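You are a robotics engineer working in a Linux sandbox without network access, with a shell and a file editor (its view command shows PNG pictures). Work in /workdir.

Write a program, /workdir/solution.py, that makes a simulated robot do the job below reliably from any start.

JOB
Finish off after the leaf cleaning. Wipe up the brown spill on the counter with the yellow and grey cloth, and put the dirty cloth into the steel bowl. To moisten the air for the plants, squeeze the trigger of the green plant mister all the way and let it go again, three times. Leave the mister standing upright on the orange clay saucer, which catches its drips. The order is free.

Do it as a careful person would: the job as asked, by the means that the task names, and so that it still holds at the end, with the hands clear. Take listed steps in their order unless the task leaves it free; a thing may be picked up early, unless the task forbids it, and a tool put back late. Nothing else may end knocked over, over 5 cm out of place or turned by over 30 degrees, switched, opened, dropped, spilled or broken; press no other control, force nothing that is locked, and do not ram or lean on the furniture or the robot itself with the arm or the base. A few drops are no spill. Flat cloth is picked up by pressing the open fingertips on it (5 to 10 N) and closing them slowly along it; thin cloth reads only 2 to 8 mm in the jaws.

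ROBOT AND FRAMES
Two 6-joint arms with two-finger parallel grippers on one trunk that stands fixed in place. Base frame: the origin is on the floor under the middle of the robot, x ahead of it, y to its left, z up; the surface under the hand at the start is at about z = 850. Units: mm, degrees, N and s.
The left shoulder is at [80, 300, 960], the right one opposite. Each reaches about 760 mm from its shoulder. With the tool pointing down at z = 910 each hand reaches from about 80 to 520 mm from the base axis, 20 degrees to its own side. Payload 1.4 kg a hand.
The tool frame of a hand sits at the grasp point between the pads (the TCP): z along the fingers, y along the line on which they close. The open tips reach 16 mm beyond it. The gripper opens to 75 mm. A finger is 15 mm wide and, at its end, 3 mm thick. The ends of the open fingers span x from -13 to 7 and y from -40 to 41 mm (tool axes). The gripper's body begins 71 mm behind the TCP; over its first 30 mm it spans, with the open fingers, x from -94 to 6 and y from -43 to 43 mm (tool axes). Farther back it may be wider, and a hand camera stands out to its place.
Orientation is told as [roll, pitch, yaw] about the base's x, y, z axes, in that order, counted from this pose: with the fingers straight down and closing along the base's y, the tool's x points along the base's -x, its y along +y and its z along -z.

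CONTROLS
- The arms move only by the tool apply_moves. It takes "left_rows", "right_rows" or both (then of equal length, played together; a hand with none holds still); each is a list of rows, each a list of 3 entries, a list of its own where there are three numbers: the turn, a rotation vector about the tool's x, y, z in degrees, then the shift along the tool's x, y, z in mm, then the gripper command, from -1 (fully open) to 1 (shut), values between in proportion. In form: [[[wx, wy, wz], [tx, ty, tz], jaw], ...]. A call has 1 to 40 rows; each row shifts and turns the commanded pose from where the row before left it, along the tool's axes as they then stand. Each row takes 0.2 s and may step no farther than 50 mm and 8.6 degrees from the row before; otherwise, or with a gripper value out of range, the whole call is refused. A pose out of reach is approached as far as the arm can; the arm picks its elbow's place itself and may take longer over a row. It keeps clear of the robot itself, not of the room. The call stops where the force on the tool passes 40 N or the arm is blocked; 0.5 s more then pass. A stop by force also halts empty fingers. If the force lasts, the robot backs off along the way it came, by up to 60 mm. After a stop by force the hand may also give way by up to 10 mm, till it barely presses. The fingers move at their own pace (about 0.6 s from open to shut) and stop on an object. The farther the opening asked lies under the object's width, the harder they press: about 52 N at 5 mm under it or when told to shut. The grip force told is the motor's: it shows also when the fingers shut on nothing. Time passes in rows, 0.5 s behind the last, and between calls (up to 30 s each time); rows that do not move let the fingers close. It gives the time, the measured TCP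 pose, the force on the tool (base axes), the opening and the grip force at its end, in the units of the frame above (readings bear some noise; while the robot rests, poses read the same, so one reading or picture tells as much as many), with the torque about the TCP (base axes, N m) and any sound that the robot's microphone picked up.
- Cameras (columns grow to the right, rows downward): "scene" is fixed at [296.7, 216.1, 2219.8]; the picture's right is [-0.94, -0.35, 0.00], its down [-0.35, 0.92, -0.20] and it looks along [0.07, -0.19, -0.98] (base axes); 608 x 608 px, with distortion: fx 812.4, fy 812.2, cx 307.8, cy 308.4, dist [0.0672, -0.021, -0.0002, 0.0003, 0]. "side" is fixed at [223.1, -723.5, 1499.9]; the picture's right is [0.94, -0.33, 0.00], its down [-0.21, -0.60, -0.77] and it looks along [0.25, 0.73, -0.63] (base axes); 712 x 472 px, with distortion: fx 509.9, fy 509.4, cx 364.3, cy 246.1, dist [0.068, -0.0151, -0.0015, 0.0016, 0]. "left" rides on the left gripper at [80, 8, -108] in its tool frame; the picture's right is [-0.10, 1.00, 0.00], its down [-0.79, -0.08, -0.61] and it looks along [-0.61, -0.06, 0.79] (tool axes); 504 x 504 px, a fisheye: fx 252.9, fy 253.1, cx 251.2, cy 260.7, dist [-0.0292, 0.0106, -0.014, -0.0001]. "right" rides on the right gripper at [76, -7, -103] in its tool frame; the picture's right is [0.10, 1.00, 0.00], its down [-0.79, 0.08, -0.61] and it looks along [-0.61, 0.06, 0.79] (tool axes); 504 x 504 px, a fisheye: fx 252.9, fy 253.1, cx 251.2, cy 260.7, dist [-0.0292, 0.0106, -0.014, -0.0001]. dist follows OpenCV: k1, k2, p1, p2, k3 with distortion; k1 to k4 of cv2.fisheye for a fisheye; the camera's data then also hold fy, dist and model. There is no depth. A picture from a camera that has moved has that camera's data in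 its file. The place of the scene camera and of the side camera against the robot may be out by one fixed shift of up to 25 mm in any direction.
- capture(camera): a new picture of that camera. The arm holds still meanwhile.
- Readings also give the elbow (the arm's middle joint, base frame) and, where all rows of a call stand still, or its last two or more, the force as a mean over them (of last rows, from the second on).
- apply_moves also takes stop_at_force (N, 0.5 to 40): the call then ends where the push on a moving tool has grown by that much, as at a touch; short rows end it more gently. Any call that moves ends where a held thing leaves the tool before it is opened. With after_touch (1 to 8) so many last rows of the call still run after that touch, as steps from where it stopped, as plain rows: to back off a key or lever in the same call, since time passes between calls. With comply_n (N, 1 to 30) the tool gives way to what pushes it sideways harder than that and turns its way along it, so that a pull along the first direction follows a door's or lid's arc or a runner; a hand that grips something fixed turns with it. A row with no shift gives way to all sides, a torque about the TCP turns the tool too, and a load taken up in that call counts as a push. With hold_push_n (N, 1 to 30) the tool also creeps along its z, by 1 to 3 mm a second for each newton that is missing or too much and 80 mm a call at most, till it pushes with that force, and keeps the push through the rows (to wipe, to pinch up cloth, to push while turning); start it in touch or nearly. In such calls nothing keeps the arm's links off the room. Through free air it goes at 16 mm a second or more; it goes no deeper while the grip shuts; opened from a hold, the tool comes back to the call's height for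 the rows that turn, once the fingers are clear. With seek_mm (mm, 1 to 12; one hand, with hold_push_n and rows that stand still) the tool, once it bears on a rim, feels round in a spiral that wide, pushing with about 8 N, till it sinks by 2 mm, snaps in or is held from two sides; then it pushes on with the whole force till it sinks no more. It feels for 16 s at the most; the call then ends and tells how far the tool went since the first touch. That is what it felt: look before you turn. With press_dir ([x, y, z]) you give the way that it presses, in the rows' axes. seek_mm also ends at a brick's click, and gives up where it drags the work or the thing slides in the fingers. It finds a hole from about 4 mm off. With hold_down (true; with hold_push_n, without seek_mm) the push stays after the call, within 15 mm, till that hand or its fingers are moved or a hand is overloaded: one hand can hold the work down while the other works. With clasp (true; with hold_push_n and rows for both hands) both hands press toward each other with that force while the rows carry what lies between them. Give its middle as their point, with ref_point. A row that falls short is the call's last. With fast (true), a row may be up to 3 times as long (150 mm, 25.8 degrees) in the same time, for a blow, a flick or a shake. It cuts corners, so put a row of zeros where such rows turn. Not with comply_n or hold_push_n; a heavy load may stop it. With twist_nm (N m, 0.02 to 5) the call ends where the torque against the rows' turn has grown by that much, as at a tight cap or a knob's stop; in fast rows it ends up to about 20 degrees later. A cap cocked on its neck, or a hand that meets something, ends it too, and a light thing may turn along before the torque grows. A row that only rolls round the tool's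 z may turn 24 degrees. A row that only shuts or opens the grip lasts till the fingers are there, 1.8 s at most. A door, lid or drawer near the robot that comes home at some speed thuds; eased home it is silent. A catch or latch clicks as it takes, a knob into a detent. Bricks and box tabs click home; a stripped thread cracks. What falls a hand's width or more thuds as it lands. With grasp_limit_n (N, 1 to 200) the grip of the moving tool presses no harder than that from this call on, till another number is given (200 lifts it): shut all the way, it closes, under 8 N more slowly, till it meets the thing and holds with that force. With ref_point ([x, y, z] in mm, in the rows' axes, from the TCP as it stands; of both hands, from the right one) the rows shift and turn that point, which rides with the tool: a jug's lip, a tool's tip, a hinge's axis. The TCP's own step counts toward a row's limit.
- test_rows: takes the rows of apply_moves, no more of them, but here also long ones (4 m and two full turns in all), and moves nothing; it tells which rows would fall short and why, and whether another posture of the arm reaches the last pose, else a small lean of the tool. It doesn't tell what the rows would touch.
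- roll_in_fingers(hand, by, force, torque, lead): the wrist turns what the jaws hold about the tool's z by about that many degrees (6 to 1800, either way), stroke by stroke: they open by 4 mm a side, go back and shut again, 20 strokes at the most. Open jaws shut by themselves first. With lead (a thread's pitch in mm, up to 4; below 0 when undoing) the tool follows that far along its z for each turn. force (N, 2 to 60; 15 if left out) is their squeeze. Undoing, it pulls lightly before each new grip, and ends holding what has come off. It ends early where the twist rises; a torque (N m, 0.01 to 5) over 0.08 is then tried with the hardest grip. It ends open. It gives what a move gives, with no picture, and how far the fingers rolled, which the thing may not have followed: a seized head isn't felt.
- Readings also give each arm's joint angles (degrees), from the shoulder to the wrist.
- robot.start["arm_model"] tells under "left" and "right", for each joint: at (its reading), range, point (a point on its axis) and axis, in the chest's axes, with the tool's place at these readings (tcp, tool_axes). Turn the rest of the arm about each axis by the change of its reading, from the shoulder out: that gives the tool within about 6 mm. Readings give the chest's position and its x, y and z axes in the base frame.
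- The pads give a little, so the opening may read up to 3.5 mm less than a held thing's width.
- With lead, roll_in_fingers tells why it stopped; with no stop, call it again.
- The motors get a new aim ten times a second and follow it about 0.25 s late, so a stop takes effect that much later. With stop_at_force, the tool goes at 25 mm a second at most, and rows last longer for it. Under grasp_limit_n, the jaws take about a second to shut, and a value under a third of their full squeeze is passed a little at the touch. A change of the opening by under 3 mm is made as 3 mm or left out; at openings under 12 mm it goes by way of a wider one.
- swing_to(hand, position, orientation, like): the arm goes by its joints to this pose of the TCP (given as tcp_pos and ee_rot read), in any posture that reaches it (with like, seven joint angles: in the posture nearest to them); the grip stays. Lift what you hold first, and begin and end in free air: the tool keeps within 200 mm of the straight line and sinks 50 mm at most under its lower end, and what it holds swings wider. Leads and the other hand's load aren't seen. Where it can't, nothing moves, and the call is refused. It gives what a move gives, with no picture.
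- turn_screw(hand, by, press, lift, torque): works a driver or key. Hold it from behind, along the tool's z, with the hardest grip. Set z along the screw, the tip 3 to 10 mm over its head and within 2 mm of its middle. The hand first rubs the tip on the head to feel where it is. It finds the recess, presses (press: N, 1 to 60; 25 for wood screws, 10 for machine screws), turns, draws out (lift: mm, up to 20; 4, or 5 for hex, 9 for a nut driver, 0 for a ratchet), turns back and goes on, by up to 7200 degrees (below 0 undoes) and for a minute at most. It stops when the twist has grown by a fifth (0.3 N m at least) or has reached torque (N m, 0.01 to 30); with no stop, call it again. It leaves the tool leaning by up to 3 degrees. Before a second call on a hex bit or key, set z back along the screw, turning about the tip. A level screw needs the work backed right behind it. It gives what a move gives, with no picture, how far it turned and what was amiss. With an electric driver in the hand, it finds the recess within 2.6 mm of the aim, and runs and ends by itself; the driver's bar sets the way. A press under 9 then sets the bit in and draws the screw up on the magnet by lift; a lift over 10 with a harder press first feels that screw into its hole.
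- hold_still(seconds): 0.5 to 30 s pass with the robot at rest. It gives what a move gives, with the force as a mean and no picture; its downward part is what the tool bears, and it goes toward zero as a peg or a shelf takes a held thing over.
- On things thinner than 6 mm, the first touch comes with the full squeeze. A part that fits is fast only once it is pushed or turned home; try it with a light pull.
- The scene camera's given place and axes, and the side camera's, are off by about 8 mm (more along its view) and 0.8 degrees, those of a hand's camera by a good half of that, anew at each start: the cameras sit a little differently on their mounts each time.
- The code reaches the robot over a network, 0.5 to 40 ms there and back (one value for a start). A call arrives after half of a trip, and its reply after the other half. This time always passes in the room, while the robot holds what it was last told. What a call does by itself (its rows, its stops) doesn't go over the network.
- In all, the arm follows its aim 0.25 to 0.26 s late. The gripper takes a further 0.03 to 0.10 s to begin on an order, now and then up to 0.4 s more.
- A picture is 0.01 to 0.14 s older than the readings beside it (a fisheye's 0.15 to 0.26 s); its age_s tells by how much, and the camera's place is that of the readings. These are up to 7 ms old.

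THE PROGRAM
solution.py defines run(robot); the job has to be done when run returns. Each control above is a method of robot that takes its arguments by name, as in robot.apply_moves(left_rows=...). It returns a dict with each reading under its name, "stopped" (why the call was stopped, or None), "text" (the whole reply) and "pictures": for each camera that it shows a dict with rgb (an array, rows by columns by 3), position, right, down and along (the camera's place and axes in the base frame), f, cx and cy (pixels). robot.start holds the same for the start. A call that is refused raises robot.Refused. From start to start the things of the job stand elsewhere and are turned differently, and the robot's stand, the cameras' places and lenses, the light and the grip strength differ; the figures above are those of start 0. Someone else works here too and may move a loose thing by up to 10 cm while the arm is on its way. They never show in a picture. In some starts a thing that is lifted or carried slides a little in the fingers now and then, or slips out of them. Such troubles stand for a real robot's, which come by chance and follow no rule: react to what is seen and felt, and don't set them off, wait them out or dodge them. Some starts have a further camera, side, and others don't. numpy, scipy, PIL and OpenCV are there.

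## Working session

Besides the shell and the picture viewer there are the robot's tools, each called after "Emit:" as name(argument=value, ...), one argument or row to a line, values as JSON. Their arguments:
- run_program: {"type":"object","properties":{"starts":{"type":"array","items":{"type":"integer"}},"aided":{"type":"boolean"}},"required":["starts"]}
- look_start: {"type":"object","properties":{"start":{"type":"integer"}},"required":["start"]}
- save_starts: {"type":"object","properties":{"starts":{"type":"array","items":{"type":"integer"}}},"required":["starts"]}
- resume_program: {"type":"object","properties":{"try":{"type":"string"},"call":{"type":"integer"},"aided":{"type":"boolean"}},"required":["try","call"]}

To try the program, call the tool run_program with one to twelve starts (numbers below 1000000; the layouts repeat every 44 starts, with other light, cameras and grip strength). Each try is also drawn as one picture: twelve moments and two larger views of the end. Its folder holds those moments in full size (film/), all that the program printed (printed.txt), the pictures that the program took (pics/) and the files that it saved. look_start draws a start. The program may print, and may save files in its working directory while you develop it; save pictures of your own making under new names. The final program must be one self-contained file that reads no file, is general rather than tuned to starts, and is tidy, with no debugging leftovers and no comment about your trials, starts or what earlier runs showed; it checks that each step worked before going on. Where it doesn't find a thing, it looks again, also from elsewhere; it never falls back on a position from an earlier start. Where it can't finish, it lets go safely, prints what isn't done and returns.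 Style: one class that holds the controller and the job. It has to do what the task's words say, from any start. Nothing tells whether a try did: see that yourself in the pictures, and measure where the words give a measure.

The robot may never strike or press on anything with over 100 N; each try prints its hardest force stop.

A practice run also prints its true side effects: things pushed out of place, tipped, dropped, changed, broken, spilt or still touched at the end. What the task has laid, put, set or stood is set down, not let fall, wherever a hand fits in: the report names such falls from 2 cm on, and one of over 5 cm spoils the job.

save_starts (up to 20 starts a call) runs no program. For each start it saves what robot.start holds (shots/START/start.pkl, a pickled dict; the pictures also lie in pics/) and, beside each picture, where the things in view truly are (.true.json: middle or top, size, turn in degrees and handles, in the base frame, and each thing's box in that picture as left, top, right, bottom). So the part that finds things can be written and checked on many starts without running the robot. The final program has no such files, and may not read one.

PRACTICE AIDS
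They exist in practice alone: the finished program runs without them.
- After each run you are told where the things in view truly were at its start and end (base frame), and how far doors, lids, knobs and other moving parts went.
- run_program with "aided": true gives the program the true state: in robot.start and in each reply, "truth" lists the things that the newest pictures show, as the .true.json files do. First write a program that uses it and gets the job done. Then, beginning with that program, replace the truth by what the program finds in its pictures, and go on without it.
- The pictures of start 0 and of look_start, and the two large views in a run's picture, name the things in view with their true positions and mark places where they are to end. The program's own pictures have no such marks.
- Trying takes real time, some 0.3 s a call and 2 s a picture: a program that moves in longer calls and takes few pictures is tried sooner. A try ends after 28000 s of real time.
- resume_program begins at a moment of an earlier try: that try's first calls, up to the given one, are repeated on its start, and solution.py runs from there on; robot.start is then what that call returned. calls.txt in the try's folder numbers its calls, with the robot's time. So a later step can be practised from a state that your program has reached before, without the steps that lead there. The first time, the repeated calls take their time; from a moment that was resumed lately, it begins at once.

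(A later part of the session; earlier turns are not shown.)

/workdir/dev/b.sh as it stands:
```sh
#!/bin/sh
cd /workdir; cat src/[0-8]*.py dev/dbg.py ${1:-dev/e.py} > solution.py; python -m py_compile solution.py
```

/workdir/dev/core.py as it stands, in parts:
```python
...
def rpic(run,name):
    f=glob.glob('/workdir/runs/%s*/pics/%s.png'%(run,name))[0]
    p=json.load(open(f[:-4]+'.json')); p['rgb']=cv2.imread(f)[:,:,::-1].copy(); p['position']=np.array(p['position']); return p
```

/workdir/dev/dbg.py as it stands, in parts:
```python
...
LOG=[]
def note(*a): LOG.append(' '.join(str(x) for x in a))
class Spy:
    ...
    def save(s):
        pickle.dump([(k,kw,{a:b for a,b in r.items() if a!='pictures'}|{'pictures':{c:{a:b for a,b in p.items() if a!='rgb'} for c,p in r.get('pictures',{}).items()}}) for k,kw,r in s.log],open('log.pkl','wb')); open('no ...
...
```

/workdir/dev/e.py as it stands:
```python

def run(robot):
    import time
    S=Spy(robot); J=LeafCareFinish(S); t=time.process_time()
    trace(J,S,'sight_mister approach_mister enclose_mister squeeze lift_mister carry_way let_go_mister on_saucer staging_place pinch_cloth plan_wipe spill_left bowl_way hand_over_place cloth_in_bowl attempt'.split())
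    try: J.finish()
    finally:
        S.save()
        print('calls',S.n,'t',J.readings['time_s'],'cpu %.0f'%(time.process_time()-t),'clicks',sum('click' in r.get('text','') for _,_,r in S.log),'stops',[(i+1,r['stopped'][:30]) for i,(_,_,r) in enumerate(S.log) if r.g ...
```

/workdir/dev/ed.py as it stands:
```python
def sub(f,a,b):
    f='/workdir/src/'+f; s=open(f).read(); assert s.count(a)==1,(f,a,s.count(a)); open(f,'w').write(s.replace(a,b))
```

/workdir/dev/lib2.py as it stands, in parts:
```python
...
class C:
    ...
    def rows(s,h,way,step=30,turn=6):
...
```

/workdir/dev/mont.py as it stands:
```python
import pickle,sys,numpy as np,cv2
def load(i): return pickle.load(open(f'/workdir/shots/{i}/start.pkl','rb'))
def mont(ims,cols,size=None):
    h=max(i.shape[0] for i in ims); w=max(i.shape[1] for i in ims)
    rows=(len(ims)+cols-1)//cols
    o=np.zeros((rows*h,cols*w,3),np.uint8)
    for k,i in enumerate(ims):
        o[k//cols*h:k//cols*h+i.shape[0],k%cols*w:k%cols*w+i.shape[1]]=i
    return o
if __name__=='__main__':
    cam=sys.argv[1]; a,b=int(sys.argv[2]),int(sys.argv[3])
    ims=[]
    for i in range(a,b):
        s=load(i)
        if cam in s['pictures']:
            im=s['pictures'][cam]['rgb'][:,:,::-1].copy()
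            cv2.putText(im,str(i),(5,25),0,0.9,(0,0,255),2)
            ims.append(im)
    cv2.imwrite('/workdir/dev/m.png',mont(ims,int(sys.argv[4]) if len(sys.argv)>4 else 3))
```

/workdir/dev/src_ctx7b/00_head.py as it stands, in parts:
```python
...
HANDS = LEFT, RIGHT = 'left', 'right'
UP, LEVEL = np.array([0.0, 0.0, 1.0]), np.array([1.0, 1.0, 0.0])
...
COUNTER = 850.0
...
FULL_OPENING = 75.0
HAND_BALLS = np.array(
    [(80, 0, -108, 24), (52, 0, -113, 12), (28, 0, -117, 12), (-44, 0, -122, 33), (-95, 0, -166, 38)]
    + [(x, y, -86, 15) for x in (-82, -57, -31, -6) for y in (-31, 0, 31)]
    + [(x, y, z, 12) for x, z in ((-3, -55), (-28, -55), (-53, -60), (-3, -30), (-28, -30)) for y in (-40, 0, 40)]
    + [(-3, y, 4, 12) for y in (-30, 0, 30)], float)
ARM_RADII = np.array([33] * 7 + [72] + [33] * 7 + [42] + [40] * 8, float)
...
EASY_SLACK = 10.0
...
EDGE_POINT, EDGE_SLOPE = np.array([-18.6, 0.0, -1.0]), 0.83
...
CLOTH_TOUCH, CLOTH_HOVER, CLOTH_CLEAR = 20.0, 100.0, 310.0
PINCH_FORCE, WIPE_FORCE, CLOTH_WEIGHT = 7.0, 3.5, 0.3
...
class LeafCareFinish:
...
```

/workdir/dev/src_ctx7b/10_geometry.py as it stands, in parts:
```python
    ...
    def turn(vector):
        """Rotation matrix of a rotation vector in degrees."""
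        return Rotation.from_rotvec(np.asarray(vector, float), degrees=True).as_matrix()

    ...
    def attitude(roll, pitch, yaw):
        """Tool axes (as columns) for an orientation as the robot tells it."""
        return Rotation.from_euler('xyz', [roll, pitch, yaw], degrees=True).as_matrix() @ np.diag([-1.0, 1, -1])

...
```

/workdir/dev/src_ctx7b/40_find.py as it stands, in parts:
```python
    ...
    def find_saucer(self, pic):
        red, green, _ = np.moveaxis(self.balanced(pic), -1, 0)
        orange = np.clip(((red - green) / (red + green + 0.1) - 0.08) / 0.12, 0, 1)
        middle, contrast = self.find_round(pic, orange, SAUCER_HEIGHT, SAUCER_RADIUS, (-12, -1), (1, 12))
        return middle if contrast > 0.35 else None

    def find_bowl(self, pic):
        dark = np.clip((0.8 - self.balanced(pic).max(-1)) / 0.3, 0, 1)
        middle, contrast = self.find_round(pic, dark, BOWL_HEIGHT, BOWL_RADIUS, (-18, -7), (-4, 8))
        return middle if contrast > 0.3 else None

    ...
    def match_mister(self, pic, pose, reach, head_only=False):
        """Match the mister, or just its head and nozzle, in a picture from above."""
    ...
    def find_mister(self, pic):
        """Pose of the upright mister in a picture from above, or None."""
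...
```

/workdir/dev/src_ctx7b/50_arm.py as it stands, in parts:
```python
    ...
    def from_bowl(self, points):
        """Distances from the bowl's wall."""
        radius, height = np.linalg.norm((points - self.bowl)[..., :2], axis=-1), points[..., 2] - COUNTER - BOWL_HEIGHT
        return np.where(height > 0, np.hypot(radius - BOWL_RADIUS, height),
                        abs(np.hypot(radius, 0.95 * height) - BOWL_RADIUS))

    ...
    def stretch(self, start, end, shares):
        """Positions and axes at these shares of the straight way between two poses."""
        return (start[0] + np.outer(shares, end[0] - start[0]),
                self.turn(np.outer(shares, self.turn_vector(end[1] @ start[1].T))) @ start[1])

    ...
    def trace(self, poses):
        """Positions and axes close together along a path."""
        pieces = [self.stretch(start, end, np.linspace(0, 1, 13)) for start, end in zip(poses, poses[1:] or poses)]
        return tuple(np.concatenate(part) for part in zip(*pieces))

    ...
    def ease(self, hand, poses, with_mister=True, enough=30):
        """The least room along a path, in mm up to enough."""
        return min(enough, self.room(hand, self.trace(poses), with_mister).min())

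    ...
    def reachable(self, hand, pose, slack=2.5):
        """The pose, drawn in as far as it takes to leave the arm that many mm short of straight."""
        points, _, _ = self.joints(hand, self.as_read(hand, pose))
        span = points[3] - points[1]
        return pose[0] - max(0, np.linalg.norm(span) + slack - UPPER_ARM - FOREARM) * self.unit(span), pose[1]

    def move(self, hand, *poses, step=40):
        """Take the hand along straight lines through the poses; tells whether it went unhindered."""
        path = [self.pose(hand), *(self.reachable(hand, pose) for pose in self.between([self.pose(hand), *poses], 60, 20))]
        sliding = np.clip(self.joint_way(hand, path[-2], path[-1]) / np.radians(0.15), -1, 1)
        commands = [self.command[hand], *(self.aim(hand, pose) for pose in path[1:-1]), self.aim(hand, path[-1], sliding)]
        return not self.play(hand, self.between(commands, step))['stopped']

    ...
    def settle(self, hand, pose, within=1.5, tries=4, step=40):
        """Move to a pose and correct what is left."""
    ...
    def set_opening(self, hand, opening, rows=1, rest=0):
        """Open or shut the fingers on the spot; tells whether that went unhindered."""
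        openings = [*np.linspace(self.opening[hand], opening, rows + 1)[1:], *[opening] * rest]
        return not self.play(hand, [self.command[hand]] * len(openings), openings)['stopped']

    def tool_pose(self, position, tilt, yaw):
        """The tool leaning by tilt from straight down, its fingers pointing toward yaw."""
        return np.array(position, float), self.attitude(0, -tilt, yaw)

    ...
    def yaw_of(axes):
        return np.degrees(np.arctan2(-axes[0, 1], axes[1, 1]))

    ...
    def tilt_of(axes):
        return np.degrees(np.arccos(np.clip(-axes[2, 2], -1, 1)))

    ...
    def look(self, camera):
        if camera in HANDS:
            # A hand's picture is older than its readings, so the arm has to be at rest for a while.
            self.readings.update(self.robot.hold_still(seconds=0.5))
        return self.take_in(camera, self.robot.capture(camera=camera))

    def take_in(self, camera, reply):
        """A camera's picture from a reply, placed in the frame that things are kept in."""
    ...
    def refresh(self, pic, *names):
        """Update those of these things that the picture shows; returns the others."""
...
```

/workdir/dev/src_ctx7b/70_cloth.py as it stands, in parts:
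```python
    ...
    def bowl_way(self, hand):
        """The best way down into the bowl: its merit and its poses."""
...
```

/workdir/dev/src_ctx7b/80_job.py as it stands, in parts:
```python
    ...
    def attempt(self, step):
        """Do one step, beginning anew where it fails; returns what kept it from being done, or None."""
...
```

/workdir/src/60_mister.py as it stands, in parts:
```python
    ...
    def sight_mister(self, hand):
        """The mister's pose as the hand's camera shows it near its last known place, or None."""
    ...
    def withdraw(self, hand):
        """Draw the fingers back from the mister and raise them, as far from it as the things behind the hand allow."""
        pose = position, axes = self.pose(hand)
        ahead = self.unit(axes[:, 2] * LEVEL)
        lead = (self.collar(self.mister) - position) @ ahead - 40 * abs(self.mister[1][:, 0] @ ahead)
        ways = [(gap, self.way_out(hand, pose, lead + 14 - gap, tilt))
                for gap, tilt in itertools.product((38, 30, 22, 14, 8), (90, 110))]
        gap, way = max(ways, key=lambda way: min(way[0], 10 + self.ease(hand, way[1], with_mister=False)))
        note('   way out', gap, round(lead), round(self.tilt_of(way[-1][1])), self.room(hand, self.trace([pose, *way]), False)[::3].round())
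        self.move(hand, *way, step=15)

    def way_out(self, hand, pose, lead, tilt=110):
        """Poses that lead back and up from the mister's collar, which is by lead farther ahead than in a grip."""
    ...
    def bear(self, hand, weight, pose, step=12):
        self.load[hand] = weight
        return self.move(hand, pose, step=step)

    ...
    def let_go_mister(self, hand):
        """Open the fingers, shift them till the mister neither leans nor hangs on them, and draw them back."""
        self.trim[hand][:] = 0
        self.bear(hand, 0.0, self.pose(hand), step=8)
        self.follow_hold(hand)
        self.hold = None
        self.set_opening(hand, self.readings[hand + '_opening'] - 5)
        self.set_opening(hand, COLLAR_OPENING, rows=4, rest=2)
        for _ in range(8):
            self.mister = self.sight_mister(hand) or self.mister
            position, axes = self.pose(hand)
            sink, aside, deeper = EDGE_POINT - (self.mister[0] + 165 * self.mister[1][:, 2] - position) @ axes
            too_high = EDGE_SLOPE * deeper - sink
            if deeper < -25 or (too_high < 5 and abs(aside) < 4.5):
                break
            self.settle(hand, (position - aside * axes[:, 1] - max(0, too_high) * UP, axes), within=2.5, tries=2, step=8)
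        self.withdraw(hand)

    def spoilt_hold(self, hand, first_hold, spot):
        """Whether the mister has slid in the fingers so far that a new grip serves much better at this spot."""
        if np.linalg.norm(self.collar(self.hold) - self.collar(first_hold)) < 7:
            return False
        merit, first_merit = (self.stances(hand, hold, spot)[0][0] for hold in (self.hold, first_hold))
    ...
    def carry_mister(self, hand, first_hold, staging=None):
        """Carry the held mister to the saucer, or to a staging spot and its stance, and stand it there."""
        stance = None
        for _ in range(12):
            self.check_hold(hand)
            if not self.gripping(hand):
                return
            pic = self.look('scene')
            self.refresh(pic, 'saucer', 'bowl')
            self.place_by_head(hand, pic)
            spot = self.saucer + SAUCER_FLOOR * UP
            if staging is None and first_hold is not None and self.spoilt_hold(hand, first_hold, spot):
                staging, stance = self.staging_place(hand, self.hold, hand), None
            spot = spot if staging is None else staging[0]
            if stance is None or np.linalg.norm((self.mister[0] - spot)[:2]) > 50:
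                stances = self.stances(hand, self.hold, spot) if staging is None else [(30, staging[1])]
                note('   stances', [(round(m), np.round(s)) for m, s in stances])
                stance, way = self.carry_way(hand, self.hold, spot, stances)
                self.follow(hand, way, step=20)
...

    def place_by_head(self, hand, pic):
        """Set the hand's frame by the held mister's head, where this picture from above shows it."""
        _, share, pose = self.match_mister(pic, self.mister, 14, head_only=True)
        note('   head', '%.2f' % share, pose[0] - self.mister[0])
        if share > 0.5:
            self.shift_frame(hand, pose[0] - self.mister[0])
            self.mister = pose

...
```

```bash
cd /workdir && python dev/lg.py 028_start85 143 156 | cut -c1-200; ls runs/028_start85/pics | tail -40 | tr '\n' ' '; cat dev/core.py; cat dev/out.py | head -60
```

```text
143 capture {'camera': 'right'} ([785.0, -197.0, 990.0], 12)
144 capture {'camera': 'scene'} ([785.0, -197.0, 990.0], 12)
145 r 3 sum [27.5 -2.6  8.6] pos [810.2, -199.8, 1000.5] [127.5, -86.8, -99.0] F [-7.7, -0.2, -0.9] op 28.2 elb [338.9, -291.0, 1011.9]
146 r 10 sum [67.8 -1.9 -6.1] pos [810.8, -200.4, 992.3] [139.1, -86.2, -111.0] F [-3.5, 0.2, 1.7] op 28.2 elb [336.9, -290.9, 1019.1]
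147 r 1 sum [-6.1 -0.1  0.6] pos [811.2, -200.9, 975.2] [100.1, -86.4, -72.1] F [1.7, -0.2, -0.9] op 28.2 elb [339.0, -291.1, 1008.0]
148 r 1 sum [0. 0. 0.] pos [811.5, -200.6, 993.3] [141.9, -86.1, -113.8] F [-6.7, -0.1, -1.3] op 28.4 elb [337.7, -291.0, 1017.0]
149 r 6 sum [0. 0. 0.] pos [812.1, -200.8, 995.3] [143.7, -86.0, -115.6] F [0.5, -0.1, 0.5] op 46.2 elb [338.0, -290.9, 1014.0]
150 hold_still {'seconds': 0.5} ([800.0, -188.0, 939.0], 0)
151 capture {'camera': 'right'} ([800.0, -188.0, 939.0], 0)
152 r 11 sum [-112.6    2.6  -21.1] pos [776.0, -215.4, 1106.2] [173.5, -72.7, -145.5] F [-12.1, -0.4, 0.9] op 46.2 elb [304.1, -299.0, 1100.0]
153 r 25 sum [ 233.  -219.4 -410.6] pos [260.6, -469.4, 1065.2] [-0.4, -46.1, -39.9] F [2.0, 0.2, -0.7] op 46.2 elb [-30.9, -222.9, 1184.0]
154 capture {'camera': 'scene'} ([800.0, -188.0, 939.0], 0)
155 capture {'camera': 'scene'} ([800.0, -188.0, 939.0], 0)
156 l 8 sum [-25.7 -75.4 121.2] pos [410.4, 281.9, 1010.0] [5.0, -42.4, -37.0] F [-1.6, 1.0, 0.1] op 75.0 elb [42.0, 298.9, 1221.0]
166_right.json 166_right.png 170_scene.json 170_scene.png 171_scene.json 171_scene.png 173_scene.json 173_scene.png 175_scene.json 175_scene.png 177_left.json 177_left.png 185_scene.json 185_scene.png 187_scene.json 187_scene.png 189_scene.json 189_scene.png 192_scene.json 192_scene.png 200_scene.json 200_scene.png 202_scene.json 202_scene.png 204_scene.json 204_scene.png 206_scene.json 206_scene.png 208_scene.json 208_scene.png 210_right.json 210_right.png 218_scene.json 218_scene.png 220_scene.json 220_scene.png 227_scene.json 227_scene.png 228_scene.json 228_scene.png import sys,glob; sys.path.insert(0,'/workdir/dev')
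from mont import *; from tab import truth
exec(''.join(open(f).read() for f in sorted(glob.glob('/workdir/src/*.py'))))
note=print
np.set_printoptions(precision=1,suppress=True,linewidth=200)
def overlay(J,pic,parts,pose,others=(),S=2,im=None,col=(0,0,255)):
    if im is None: im=cv2.resize(pic['rgb'][:,:,::-1],None,fx=S,fy=S,interpolation=cv2.INTER_CUBIC)
    o,A=pose; pts,_=J.silhouette((pic['position']-o)@A,parts,[(p-o)@A for p in others],2.0)
    for u in J.project(pic,pts@A.T+o): cv2.circle(im,tuple(((u+.5)*S*8-4).astype(int)),5,col,-1,cv2.LINE_AA,3)
    return im
import json
def rpic(run,name):
    f=glob.glob('/workdir/runs/%s*/pics/%s.png'%(run,name))[0]
    p=json.load(open(f[:-4]+'.json')); p['rgb']=cv2.imread(f)[:,:,::-1].copy(); p['position']=np.array(p['position']); return p
exec(open('/workdir/dev/core.py').read())
class R: pass
note=lambda *a:None
for i in map(int,sys.argv[2:]):
    s=load(i); r=R(); r.start=s; J=LeafCareFinish(r); T=truth(i); h=RIGHT
    c=lambda n:np.r_[T[n]['centre'][:2],850.]+[float(sys.argv[1]),0,0]
    J.bowl,J.saucer=c('steel mixing bowl'),c('plant saucer'); spot=J.saucer+8*UP
    for pl in COLLAR_GRIPS[:1]:
        hold=J.planned_hold(-90,pl); res=[]
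        for yaw in np.arange(-40,70,5):
            for st in STRETCHES+((20,10),(20,14),(20,18)):
                down=J.stance_pose(h,hold,spot,(yaw,*st),0); over=J.stance_pose(h,hold,spot,(yaw,*st),25)
                rd=J.room(h,J.trace([down]),False)[0]; ro=J.room(h,J.trace([over]),False)[0]
                res.append((min(rd,ro),yaw,st,rd,ro,J.joints(h,down)[2],J.joints(h,over)[2]))
        res.sort(reverse=True); print(i,J.bowl[:2],J.saucer[:2])
        for m,yaw,st,rd,ro,sp,so in res[:6]:
            down=J.stance_pose(h,hold,spot,(yaw,*st),0); lead=160*np.sin(np.radians(st[1])); ahead=J.unit(down[1][:,2]*LEVEL); side=np.cross(UP,ahead)
            foot=down[0]+down[1]@hold[0]; foot[2]=858; J.mister=(foot,J.turn((yaw+90)*UP))
            p2=(down[0]-max(0,42-lead)*ahead+22*UP,down[1]); out=[]
            for back,aside,tilt,dy,rise in itertools.product((0,10,30),(-60,-30,0,30),(-20,0,20),(-20,0,20),(60,100)):
                p3=J.reachable(h,J.tool_pose(p2[0]-back*ahead+aside*side+rise*UP,J.tilt_of(down[1])+tilt,yaw+dy))
                J2=J.room(h,J.trace([p2,p3]),True); out.append((round(J2.min()),round(J2[-1]),back,aside,tilt,dy,rise))
            print('  ',yaw,st,'down %.0f over %.0f spare %.0f %.0f'%(rd,ro,sp,so),'p2 %.0f'%J.ease(h,[down,p2],False),'plain',[o[:2] for o in out if o[2:]==(10,0,0,0,60)],sorted(out,reverse=True)[:3])
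```

```bash
cd /workdir && cat > dev/rows.py <<'E'
# rows.py RUN call : commanded poses of a call, rebuilt backward from the measured end pose
exec(open('/workdir/dev/core.py').read())
import pickle
L=pickle.load(open(glob.glob('/workdir/runs/'+sys.argv[1]+'*/log.pkl')[0],'rb')); n=int(sys.argv[2])
k,kw,r=L[n-1]; h='left' if 'left_rows' in kw else 'right'
class R: pass
rb=R(); rb.start=load(int(sys.argv[1].split('start')[1])%44); J=LeafCareFinish(rb)
prev=[x[2] for x in L[:n-1] if h+'_tcp_pos' in x[2]][-1]
T={}
for _,_,x in L[:n-1]:
    for t in x.get('truth',[]): T[t['name']]=t
J.bowl=np.r_[T['steel mixing bowl']['centre'][:2],850.]-(np.array(eval(sys.argv[3])) if len(sys.argv)>3 else 0)
P,A=np.array(prev[h+'_tcp_pos']),J.attitude(*prev[h+'_ee_rot'])
def show(P,A):
    joints=J.joints(h,(P,A))[0]; sh=np.linspace(0,1,9)[1:,None]
    pts=np.concatenate([*(a+sh*(b-a) for a,b in zip(joints[1:4],joints[2:5])),P+HAND_BALLS[:,:3]@A.T])
    g=J.from_bowl(pts)-np.r_[ARM_RADII,HAND_BALLS[:,3]]; i=np.argmin(g)
    print(P,'tilt %.0f yaw %.0f'%(J.tilt_of(A),J.yaw_of(A)),'gap %.0f'%g[i],'ball',i,pts[i])
show(P,A)
for w,t,j in kw[h+'_rows']:
    P=P+A@t; A=A@J.turn(w); show(P,A)
print('measured end',r[h+'_tcp_pos'])
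E
python dev/rows.py 028_start85 152 "[-15,10,0]"; python dev/rows.py 028_start85 153 "[-15,10,0]"
```

```text
[ 812.1 -200.8  995.2] tilt 93 yaw 28 gap 11 ball 10 [ 433.  -288.7 1017.9]
[ 804.9 -201.5  997. ] tilt 94 yaw 28 gap 14 ball 20 [ 629.1 -283.1 1028.6]
[ 799.2 -205.9 1004.6] tilt 94 yaw 28 gap 22 ball 20 [ 623.5 -287.3 1036.2]
[ 793.6 -210.3 1012.3] tilt 94 yaw 28 gap 22 ball 26 [ 691.6 -263.4  977. ]
[ 788.  -214.8 1019.9] tilt 94 yaw 28 gap 17 ball 24 [ 695.7 -260.1  933.4]
[ 786.7 -215.4 1032.9] tilt 96 yaw 28 gap 16 ball 24 [ 697.4 -259.   942.5]
[ 785.5 -216.  1045.9] tilt 98 yaw 28 gap 16 ball 24 [ 699.2 -257.8  951.7]
[ 784.2 -216.7 1058.9] tilt 100 yaw 28 gap 17 ball 24 [ 701.2 -256.5  961. ]
[ 783.1 -217.5 1070.7] tilt 102 yaw 28 gap 18 ball 24 [ 703.  -255.7  969.8]
[ 782.1 -218.4 1082.5] tilt 104 yaw 28 gap 19 ball 24 [ 704.9 -254.9  978.7]
[ 781.  -219.2 1094.3] tilt 106 yaw 28 gap 23 ball 24 [ 706.9 -254.   987.6]
[ 779.9 -220.1 1106. ] tilt 108 yaw 28 gap 27 ball 24 [ 709.  -253.1  996.8]
measured end [776.0, -215.4, 1106.2]
[ 776.  -215.4 1106.2] tilt 107 yaw 28 gap 25 ball 24 [ 704.2 -249.9  997.9]
[ 760.6 -218.1 1104.6] tilt 100 yaw 29 gap 15 ball 24 [ 678.3 -259.4 1006.7]
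[ 745.2 -220.8 1103. ] tilt 93 yaw 29 gap 18 ball 24 [ 653.5 -268.4 1017. ]
[ 731.4 -225.6 1100. ] tilt 87 yaw 29 gap 28 ball 24 [ 631.8 -278.1 1026.7]
[ 717.7 -230.4 1097. ] tilt 80 yaw 29 gap 41 ball 24 [ 611.4 -287.1 1037.5]
[ 703.9 -235.2 1094. ] tilt 73 yaw 29 gap 53 ball 24 [ 592.5 -295.4 1049.1]
[ 690.2 -240.  1091. ] tilt 66 yaw 29 gap 65 ball 24 [ 575.1 -302.7 1061.3]
[ 666.2 -252.6 1090. ] tilt 65 yaw 25 gap 67 ball 24 [ 546.6 -307.7 1062.8]
[ 642.1 -265.2 1089. ] tilt 64 yaw 21 gap 67 ball 24 [ 518.7 -312.4 1064.3]
[ 618.1 -277.9 1088. ] tilt 63 yaw 18 gap 67 ball 24 [ 491.4 -316.8 1065.9]
[ 594.  -290.5 1087. ] tilt 62 yaw 14 gap 69 ball 24 [ 464.6 -321.1 1067.6]
[ 570.  -303.1 1086. ] tilt 61 yaw 10 gap 75 ball 24 [ 438.5 -325.2 1069.3]
[ 546.  -315.7 1085. ] tilt 59 yaw 6 gap 84 ball 24 [ 413.  -329.1 1071. ]
[ 521.9 -328.4 1084. ] tilt 58 yaw 2 gap 96 ball 24 [ 388.1 -333.  1072.7]
[ 497.9 -341.  1083. ] tilt 57 yaw -2 gap 97 ball 57 [ 502.9 -341.1 1083.3]
[ 473.8 -353.6 1082. ] tilt 56 yaw -5 gap 97 ball 58 [ 481.6 -324.2 1083.6]
[ 449.8 -366.2 1081. ] tilt 55 yaw -9 gap 99 ball 58 [ 459.5 -337.4 1082.4]
[ 425.8 -378.8 1080. ] tilt 54 yaw -13 gap 106 ball 58 [ 437.4 -350.8 1081.2]
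[ 401.7 -391.5 1079. ] tilt 53 yaw -17 gap 117 ball 58 [ 415.2 -364.2 1080. ]
[ 377.7 -404.1 1078. ] tilt 51 yaw -21 gap 131 ball 58 [ 392.9 -377.8 1078.7]
[ 353.7 -416.7 1077. ] tilt 50 yaw -24 gap 148 ball 58 [ 370.6 -391.5 1077.4]
[ 329.6 -429.3 1076. ] tilt 49 yaw -28 gap 168 ball 58 [ 348.2 -405.2 1076.1]
[ 305.6 -442.  1075. ] tilt 48 yaw -32 gap 189 ball 58 [ 325.7 -419.1 1074.7]
[ 281.5 -454.6 1074. ] tilt 47 yaw -36 gap 211 ball 58 [ 303.1 -433.1 1073.4]
[ 257.5 -467.2 1073. ] tilt 46 yaw -39 gap 234 ball 58 [ 280.4 -447.2 1072.1]
[ 257.5 -467.2 1073. ] tilt 46 yaw -39 gap 234 ball 58 [ 280.4 -447.2 1072.1]
measured end [260.6, -469.4, 1065.2]
```

```bash
cd /workdir && grep bowl_way runs/028_start85/notes.txt | cut -c1-100; cat > dev/frame.py <<'E'
# frame.py RUN... : scene-frame errors of bowl / saucer / standing mister in first and last scene pictures
exec(open('/workdir/dev/core.py').read())
import os,pickle
class R: pass
for d in sorted(sum([glob.glob('/workdir/runs/%s*'%a) for a in sys.argv[1:]],[])):
    fs=sorted(glob.glob(d+'/pics/*scene.png')); run=os.path.basename(d)
    L=pickle.load(open(d+'/log.pkl','rb')); Ts=[{t['name']:t for t in r['truth']} for k,kw,r in L if k=='capture' and kw['camera']=='scene']
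    r=R(); r.start=load(0); J=LeafCareFinish(r); out=[]
    for f,T in ((fs[4],Ts[3]),(fs[-1],Ts[-1])):
        p=rpic(run,os.path.basename(f)[:-4]); b,s,m=J.find_bowl(p),J.find_saucer(p),J.find_mister(p)
        e=lambda v,n:(v[:2]-T[n]['centre'][:2]) if v is not None and n in T else np.full(2,np.nan)
        out+=['b',e(b,'steel mixing bowl'),'s',e(s,'plant saucer'),'m',e(None if m is None else m[0],'plant mister')]
    print(run,*out)
E
OMP_NUM_THREADS=1 python dev/frame.py 028 027
```

```text
#199 bowl_way right -> (29.2 ([ 505.5 -194.  1160. ]/[-11.5 109.5   8. ] [ 485.9 -198.1 1050. ]/[-14
#201 bowl_way right -> (29.2 ([ 506.7 -197.2 1160. ]/[-11.1 109.6   7.7] [ 487.1 -201.2 1050. ]/[-13
027_start70 b [-10.7  -1.5] s [-14.6  -4.9] m [-10.5  -3.5] b [-10.   -0.2] s [-12.5  -5.8] m [-8.  -7.1]
027_start72 b [-13.8  16.2] s [-11.2  14.8] m [-11.1  19.6] b [-13.2  17.5] s [-11.2  14.8] m [-7.2 15.3]
027_start73 b [ -2.8 -13.2] s [  1.2 -15.2] m [ -2.  -12.5] b [ -2.8 -12. ] s [  1.2 -15.2] m [  2.1 -19.7]
027_start74 b [ 7.4 13.9] s [13.5 14. ] m [14.1 17.8] b [ 7.  14.2] s [14. 13.] m [16.6  8.4]
027_start76 b [-8.   3.8] s [-7.2  2.2] m [-5.3  4.9] b [-7.3  5. ] s [-7.5  2. ] m [-2.2  1.1]
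027_start83 b [  7.9 -10.4] s [ 12.8 -12.8] m [11.6 -6.6] b [ 7.9 -9.6] s [ 13.5 -12.5] m [16.7 -9.8]
027_start84 b [13.2  7.5] s [25.6  5.1] m [23.2 13.3] b [13.2  7.5] s [25.5  4.5] m [29.1  6.8]
027_start87 b [  1.7 -10.7] s [17.1 -8.4] m [12.3 -0.3] b [ 1.7 -8.8] s [17.1 -8.4] m [21.8 -8.1]
028_start108 b [-14.  16.] s [-13.2  11.8] m [-8.  13.8] b [-13.5  16.2] s [-12.5  11.5] m [-4.8  8.8]
028_start77 b [-9.2 13.2] s [-5.8 13.8] m [-6.7 17.3] b [-8.6 13.9] s [-4.5 13.8] m [ 1.1 11.8]
028_start79 b [1.9 3.9] s [5.8 1.8] m [6.7 9.1] b [1.5 5.3] s [7.  1.8] m [9.  1.9]
028_start80 b [ 2.2 -5.2] s [ 5.8 -4.8] m [2.6 0.3] b [ 1.7 -4. ] s [ 7.  -4.1] m [ 8.7 -3.1]
028_start81 b [-12.6 -13.6] s [ -8. -16.] m [ -7.4 -11.5] b [-12.  -12.8] s [ -8.  -16.6] m [ -4.5 -21.1]
028_start82 b [-8.5 10.8] s [-10.    9.5] m [-9.4  7.5] b [-8.8 11.2] s [-9.8  9. ] m [-3.5  6.6]
028_start85 b [1.9 3.6] s [1.5 6.5] m [-1.1  7.2] b [1.7 5.5] s [0.5 6. ] m [8.1 7.3]
028_start86 b [-21.9  22.9] s [-25.2  22.8] m [-22.   20.6] b [-21.5  24.3] s [-24.   22.8] m [-19.7  20.2]
```

```bash
cd /workdir && python dev/lg.py 028_start85 134 150 | cut -c1-200; python dev/jt.py 028_start85 right 139 152 | cut -c1-170; cat dev/jt.py
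```

```text
134 capture {'camera': 'right'} ([677.0, 21.0, 975.0], 1)
135 capture {'camera': 'scene'} ([677.0, 21.0, 975.0], 1)
136 r 5 sum [-14.1 -60.3  48.9] pos [748.5, -37.6, 1057.9] [-159.8, -89.5, 163.9] F [-8.4, -3.7, -1.8] op 28.4 elb [288.9, -190.0, 1083.1]
137 capture {'camera': 'scene'} ([738.0, -38.0, 1008.0], 10)
138 r 6 sum [  0.6 -81.8  35. ] pos [796.0, -114.6, 1041.8] [-179.5, -85.8, -172.0] F [12.6, 4.2, -1.4] op 28.2 elb [315.0, -228.1, 1058.0]
139 capture {'camera': 'scene'} ([786.0, -114.0, 992.0], 13)
140 r 6 sum [ 12.  -83.3 -21.9] pos [797.6, -203.1, 1040.1] [156.2, -86.0, -127.6] F [5.4, 0.5, -2.3] op 28.2 elb [324.0, -293.0, 1060.0]
141 capture {'camera': 'scene'} ([785.0, -197.0, 990.0], 12)
142 hold_still {'seconds': 0.5} ([785.0, -197.0, 990.0], 12)
143 capture {'camera': 'right'} ([785.0, -197.0, 990.0], 12)
144 capture {'camera': 'scene'} ([785.0, -197.0, 990.0], 12)
145 r 3 sum [27.5 -2.6  8.6] pos [810.2, -199.8, 1000.5] [127.5, -86.8, -99.0] F [-7.7, -0.2, -0.9] op 28.2 elb [338.9, -291.0, 1011.9]
146 r 10 sum [67.8 -1.9 -6.1] pos [810.8, -200.4, 992.3] [139.1, -86.2, -111.0] F [-3.5, 0.2, 1.7] op 28.2 elb [336.9, -290.9, 1019.1]
147 r 1 sum [-6.1 -0.1  0.6] pos [811.2, -200.9, 975.2] [100.1, -86.4, -72.1] F [1.7, -0.2, -0.9] op 28.2 elb [339.0, -291.1, 1008.0]
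148 r 1 sum [0. 0. 0.] pos [811.5, -200.6, 993.3] [141.9, -86.1, -113.8] F [-6.7, -0.1, -1.3] op 28.4 elb [337.7, -291.0, 1017.0]
149 r 6 sum [0. 0. 0.] pos [812.1, -200.8, 995.3] [143.7, -86.0, -115.6] F [0.5, -0.1, 0.5] op 46.2 elb [338.0, -290.9, 1014.0]
150 hold_still {'seconds': 0.5} ([800.0, -188.0, 939.0], 0)
140 appl cmd [ 795.4 -203.1 1078.9] [ 65.6  35.2 -21.    9. ] meas [ 797.6 -203.1 1040.1] [ 67.6  34.5 -16.2   8.4] read [ 67.7  34.4 -16.2]  
142 hold cmd [ 795.4 -203.1 1078.9] [ 65.6  35.2 -21.    9. ] meas [ 797.9 -203.2 1039.8] [ 67.6  34.5 -16.2   8.4] read [ 67.8  34.2 -16.1]  
145 appl cmd [ 808.3 -199.9 1053.2] [ 74.   24.3 -18.7  -4.5] meas [ 810.2 -199.8 1000.5] [ 78.5  19.9 -10.6  -8.8] read [ 78.6  19.7 -10.5]  
146 appl cmd [ 810.3 -201.2  985.1] [ 76.5  27.7 -16.8   0.5] meas [ 810.8 -200.4  992.3] [ 77.   25.9 -16.   -2.4] read [ 77.   25.7 -15.9]  
147 appl cmd [ 810.7 -201.2  991.2] [ 76.8  26.1 -15.7  -2.1] meas [ 811.2 -200.9  975.2] [ 79.   23.4 -13.1  -5.6] read [ 79.4  22.6 -12.7]  
148 appl cmd [ 810.7 -201.2  991.2] [ 76.8  26.1 -15.7  -2.1] meas [ 811.5 -200.6  993.3] [ 77.6  24.6 -15.6  -4.2] read [ 77.5  24.7 -15.6]  
149 appl cmd [ 810.7 -201.2  991.2] [ 76.8  26.1 -15.7  -2.1] meas [ 812.1 -200.8  995.3] [ 78.3  22.8 -14.7  -6.2] read [ 78.2  22.9 -14.7]  
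150 hold cmd [ 810.7 -201.2  991.2] [ 76.8  26.1 -15.7  -2.1] meas [ 812.1 -200.8  995.2] [ 78.3  22.9 -14.8  -6.2] read [ 78.2  22.9 -14.7]  
152 appl cmd [ 779.2 -219.  1102.5] [ 59.   50.6 -38.8  26.4] meas [ 776.  -215.4 1106.2] [ 57.9  51.8 -38.8  28.1] read [ 58.   51.6 -38.8]  
exec(open('/workdir/dev/core.py').read())
import pickle
run,h,a,b=sys.argv[1],sys.argv[2],int(sys.argv[3]),int(sys.argv[4])
class R: pass
r=R(); r.start=load(int(run.split('start')[1])%44); J=LeafCareFinish(r)
L=pickle.load(open('/workdir/runs/%s/log.pkl'%run,'rb'))
def ang(pose):
    p,ax,sp=J.joints(h,pose); u=J.unit(p[2]-p[1]); f=J.unit(p[3]-p[2]); l=J.unit(p[4]-p[3]); el=lambda v:np.degrees(np.arctan2(v[2],np.hypot(*v[:2])))
    return np.array([90-el(u),el(u)-el(f)+13.8,el(f)-el(l)-13.8,sp])
cmd=J.pose(h)
for i,(k,kw,rr) in enumerate(L[:b]):
    if h+'_rows' in kw:
        for w,t,_ in kw[h+'_rows']: cmd=(cmd[0]+cmd[1]@t,cmd[1]@J.turn(w))
    if h+'_tcp_pos' not in rr: continue
    me=(np.array(rr[h+'_tcp_pos']),J.attitude(*rr[h+'_ee_rot']))
    if i+1>=a: print(i+1,k[:4],'cmd',cmd[0],ang(cmd),'meas',me[0],ang(me),'read',np.array(rr[h+'_joint angles'])[[1,3,4]],'OOR' if 'out of reach' in rr['text'] else '',rr['stopped'] or '')
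    if rr['stopped']: cmd=me
```

```bash
cd /workdir && python dev/lg.py 028_start85 mister 0.5 | tail -14;  python - <<'E'
import pickle
L=pickle.load(open('/workdir/runs/028_start85/log.pkl','rb'))
for i in range(139,153):
    k,kw,r=L[i]
    print(i+1,k,[(t['name'][:14],t['centre'],t.get('tilt'),t.get('yaw')) for t in r.get('truth',[]) if 'mister' in t['name'] or 'saucer' in t['name']], r.get('right_joint angles'))
E
```

```text
95 105.2 [680.  23. 939.] 0
96 107.3 [680.  23. 931.] 0
102 116.3 [679.  23. 931.] 0
124 139.5 [680.  22. 931.] 0
128 143.6 [680.  23. 931.] 0
132 146.9 [678.  22. 973.] 1
133 147.9 [677.  21. 975.] 1
136 154.3 [ 738.  -38. 1008.] 10
138 156.3 [ 786. -114.  992.] 13
140 158.1 [ 785. -197.  990.] 12
145 160.7 [ 803. -196.  994.] 15
146 163.2 [ 789. -197.  943.] 12
148 164.7 [ 785. -197.  943.] 12
149 166.4 [ 800. -188.  939.] 0
140 apply_moves [('trigger of the', [746.0, -172.0, 1086.0], None, None), ('plant mister', [785.0, -197.0, 990.0], 12, -60.0), ('plant saucer', [827.0, -181.0, 864.0], 0, 72.0), ('spray head of ', [773.0, -192.0, 1024.0], 12, -60.0)] [1.5, 67.7, 0.0, 34.4, -16.2, 63.1, 3.5]
141 capture [('trigger of the', [746.0, -172.0, 1086.0], None, None), ('plant mister', [785.0, -197.0, 990.0], 12, -60.0), ('plant saucer', [827.0, -181.0, 864.0], 0, 72.0), ('spray head of ', [773.0, -192.0, 1024.0], 12, -60.0)] None
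142 hold_still [('trigger of the', [746.0, -172.0, 1086.0], None, None), ('plant mister', [785.0, -197.0, 990.0], 12, -60.0), ('plant saucer', [827.0, -181.0, 864.0], 0, 72.0), ('spray head of ', [773.0, -192.0, 1024.0], 12, -60.0)] [1.5, 67.8, 0.0, 34.2, -16.1, 63.2, 3.5]
143 capture [('trigger of the', [746.0, -172.0, 1086.0], None, None), ('plant mister', [785.0, -197.0, 990.0], 12, -60.0), ('plant saucer', [827.0, -181.0, 864.0], 0, 72.0), ('spray head of ', [773.0, -192.0, 1024.0], 12, -60.0)] None
144 capture [('trigger of the', [746.0, -172.0, 1086.0], None, None), ('plant mister', [785.0, -197.0, 990.0], 12, -60.0), ('plant saucer', [827.0, -181.0, 864.0], 0, 72.0), ('spray head of ', [773.0, -192.0, 1024.0], 12, -60.0)] None
145 apply_moves [('trigger of the', [760.0, -172.0, 1088.0], None, None), ('plant mister', [803.0, -196.0, 994.0], 15, -60.0), ('plant saucer', [827.0, -181.0, 864.0], 0, 72.0), ('spray head of ', [790.0, -192.0, 1028.0], 15, -60.0)] [1.8, 78.6, 0.0, 19.7, -10.5, 63.3, 3.5]
146 apply_moves [('trigger of the', [752.0, -173.0, 1040.0], None, None), ('plant mister', [789.0, -197.0, 943.0], 12, -60.0), ('plant saucer', [827.0, -181.0, 864.0], 0, 72.0), ('spray head of ', [778.0, -192.0, 978.0], 12, -60.0)] [1.8, 77.0, 0.0, 25.7, -15.9, 63.8, 3.9]
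147 apply_moves [('trigger of the', [752.0, -173.0, 1041.0], None, None), ('plant mister', [789.0, -197.0, 943.0], 12, -60.0), ('plant saucer', [827.0, -181.0, 864.0], 0, 72.0), ('spray head of ', [778.0, -192.0, 978.0], 12, -60.0)] [1.7, 79.4, 0.0, 22.6, -12.7, 63.7, 3.9]
148 apply_moves [('trigger of the', [748.0, -173.0, 1040.0], None, None), ('plant mister', [785.0, -197.0, 943.0], 12, -60.0), ('plant saucer', [827.0, -181.0, 864.0], 0, 72.0), ('spray head of ', [774.0, -192.0, 978.0], 12, -60.0)] [1.8, 77.5, 0.0, 24.7, -15.6, 63.8, 3.9]
149 apply_moves [('trigger of the', [781.0, -154.0, 1038.0], None, None), ('plant mister', [800.0, -188.0, 939.0], 0, -60.0), ('plant saucer', [827.0, -181.0, 864.0], 0, 72.0), ('spray head of ', [796.0, -180.0, 974.0], 0, -60.0)] [1.8, 78.2, 0.0, 22.9, -14.7, 63.8, 3.9]
150 hold_still [('trigger of the', [781.0, -154.0, 1038.0], None, None), ('plant mister', [800.0, -188.0, 939.0], 0, -60.0), ('plant saucer', [827.0, -181.0, 864.0], 0, 72.0), ('spray head of ', [796.0, -180.0, 974.0], 0, -60.0)] [1.8, 78.2, 0.0, 22.9, -14.7, 63.8, 3.9]
151 capture [('trigger of the', [781.0, -154.0, 1038.0], None, None), ('plant mister', [800.0, -188.0, 939.0], 0, -60.0), ('plant saucer', [827.0, -181.0, 864.0], 0, 72.0), ('spray head of ', [796.0, -180.0, 974.0], 0, -60.0)] None
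152 apply_moves [('trigger of the', [781.0, -154.0, 1038.0], None, None), ('plant mister', [800.0, -188.0, 939.0], 0, -60.0), ('plant saucer', [827.0, -181.0, 864.0], 0, 72.0), ('spray head of ', [796.0, -180.0, 974.0], 0, -60.0)] [0.3, 58.0, 0.0, 51.6, -38.8, 63.9, 10.7]
153 apply_moves [('trigger of the', [781.0, -154.0, 1038.0], None, None), ('plant mister', [800.0, -188.0, 939.0], 0, -60.0), ('plant saucer', [827.0, -181.0, 864.0], 0, 72.0)] [-40.0, -31.8, 0.0, 117.3, 48.5, 90.3, -0.1]
```

```bash
cd /workdir && python - <<'E'
import sys; sys.path.insert(0,'dev')
from ed import sub
sub('60_mister.py',"""            self.mister = self.sight_mister(hand) or self.mister
            position, axes = self.pose(hand)
            sink, aside, deeper = EDGE_POINT - (self.mister[0] + 165 * self.mister[1][:, 2] - position) @ axes
            too_high = EDGE_SLOPE * deeper - sink
            if deeper < -25 or (too_high < 5 and abs(aside) < 4.5):
                break
            self.settle(hand, (position - aside * axes[:, 1] - max(0, too_high) * UP, axes), within=2.5, tries=2, step=8)
        self.withdraw(hand)
""","""            self.mister = self.sight_mister(hand) or self.mister
            self.place_from_above(hand)
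            position, axes = self.pose(hand)
            sink, aside, deeper = EDGE_POINT - (self.mister[0] + 167 * self.mister[1][:, 2] - position) @ axes
            too_high = EDGE_SLOPE * deeper - sink
            if deeper < -25 or (too_high < 4.5 and abs(aside) < 4.5):
                break
            place = position - aside * axes[:, 1] - max(0, too_high) * UP
            poses = [(place, self.turn(dip * axes[:, 1]) @ axes) for dip in (0, 4, 8, 12)]
            self.settle(hand, max(poses, key=lambda pose: self.ease(hand, [pose], with_mister=False, enough=15)),
                        within=2.5, tries=2, step=8)
        self.withdraw(hand)
""")
sub('60_mister.py',"""    def place_by_head(self, hand, pic):
        \"\"\"Set the hand's frame by the held mister's head, where this picture from above shows it.\"\"\"
        _, share, pose = self.match_mister(pic, self.mister, 14, head_only=True)
""","""    def place_from_above(self, hand):
        \"\"\"Look from above for the saucer and the bowl, and set the hand's frame by the mister's head over it.\"\"\"
        pic = self.look('scene')
        self.refresh(pic, 'saucer', 'bowl')
        _, share, pose = self.match_mister(pic, self.mister, 18, head_only=True)
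""")
sub('60_mister.py',"""            pic = self.look('scene')
            self.refresh(pic, 'saucer', 'bowl')
            self.place_by_head(hand, pic)
""","""            self.place_from_above(hand)
""")
sub('60_mister.py',"""        self.move(hand, *way, step=15)

    def way_out""","""        self.move(hand, *way, self.reachable(hand, (way[-1][0] + 55 * UP, way[-1][1]), EASY_SLACK), step=15)

    def way_out""")
E
grep -h "head" runs/028_*/notes.txt runs/027_*/notes.txt | awk '{print $2}' | sort | tr '\n' ' '
```

```text
0.44 0.59 0.60 0.61 0.63 0.64 0.67 0.68 0.70 0.71 0.71 0.72 0.72 0.72 0.72 0.73 0.73 0.74 0.75 0.75 0.75 0.75 0.76 0.77 0.78 0.79 0.81 0.81 0.81 0.81 0.81 0.81 0.82 0.83 0.83 0.84 0.84 0.85 0.85 0.86 0.87 0.88 0.88 0.90 0.90 0.91 0.92 
```

```bash
cd /workdir && cat > dev/e_drop.py <<'E'

def run(robot):
    import time
    S=Spy(robot); J=LeafCareFinish(S); t=time.process_time()
    trace(J,S,'pinch_cloth plan_wipe spill_left bowl_way hand_over_place cloth_in_bowl attempt pass_cloth plan_pinch'.split())
    drops=[0.0,0.3,0.55]
    plain=J.carry_cloth
    def carry(hand,pinch):
        if not drops: return plain(hand,pinch)
        share=drops.pop(0); position,axes=pinch
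        J.bear(hand,CLOTH_WEIGHT,(position+40*UP,axes))
        top=J.tool_pose([*position[:2],COUNTER+CLOTH_CLEAR],75,J.yaw_of(axes)); J.move(hand,top,step=25)
        goal=J.bowl_way(hand)[1][0]
        d=np.linalg.norm((goal[0]-top[0])[:2]); share=share and max(0,1-(200 if share<0.5 else 130)/d)
        P,A=J.stretch(top,goal,np.array([share])); J.move(hand,(P[0],A[0]),step=25)
        J.set_opening(hand,30,rest=2); J.set_opening(hand,FULL_OPENING); J.look('scene')
        note('DROP',share,S.n,S.T['microfibre cloth']['centre'])
    J.carry_cloth=carry
    try:
        for hand in HANDS: J.take_in(hand,robot.start)
        J.refresh(J.look('scene'),'spill','cloth','mister','leaves')
        print(J.attempt(J.wipe),J.attempt(J.stow_cloth))
    finally:
        S.save(); print('calls',S.n,[l for l in LOG if l.startswith('DROP')])
E
sh dev/b.sh dev/e_drop.py
```

```text
(no output)
```

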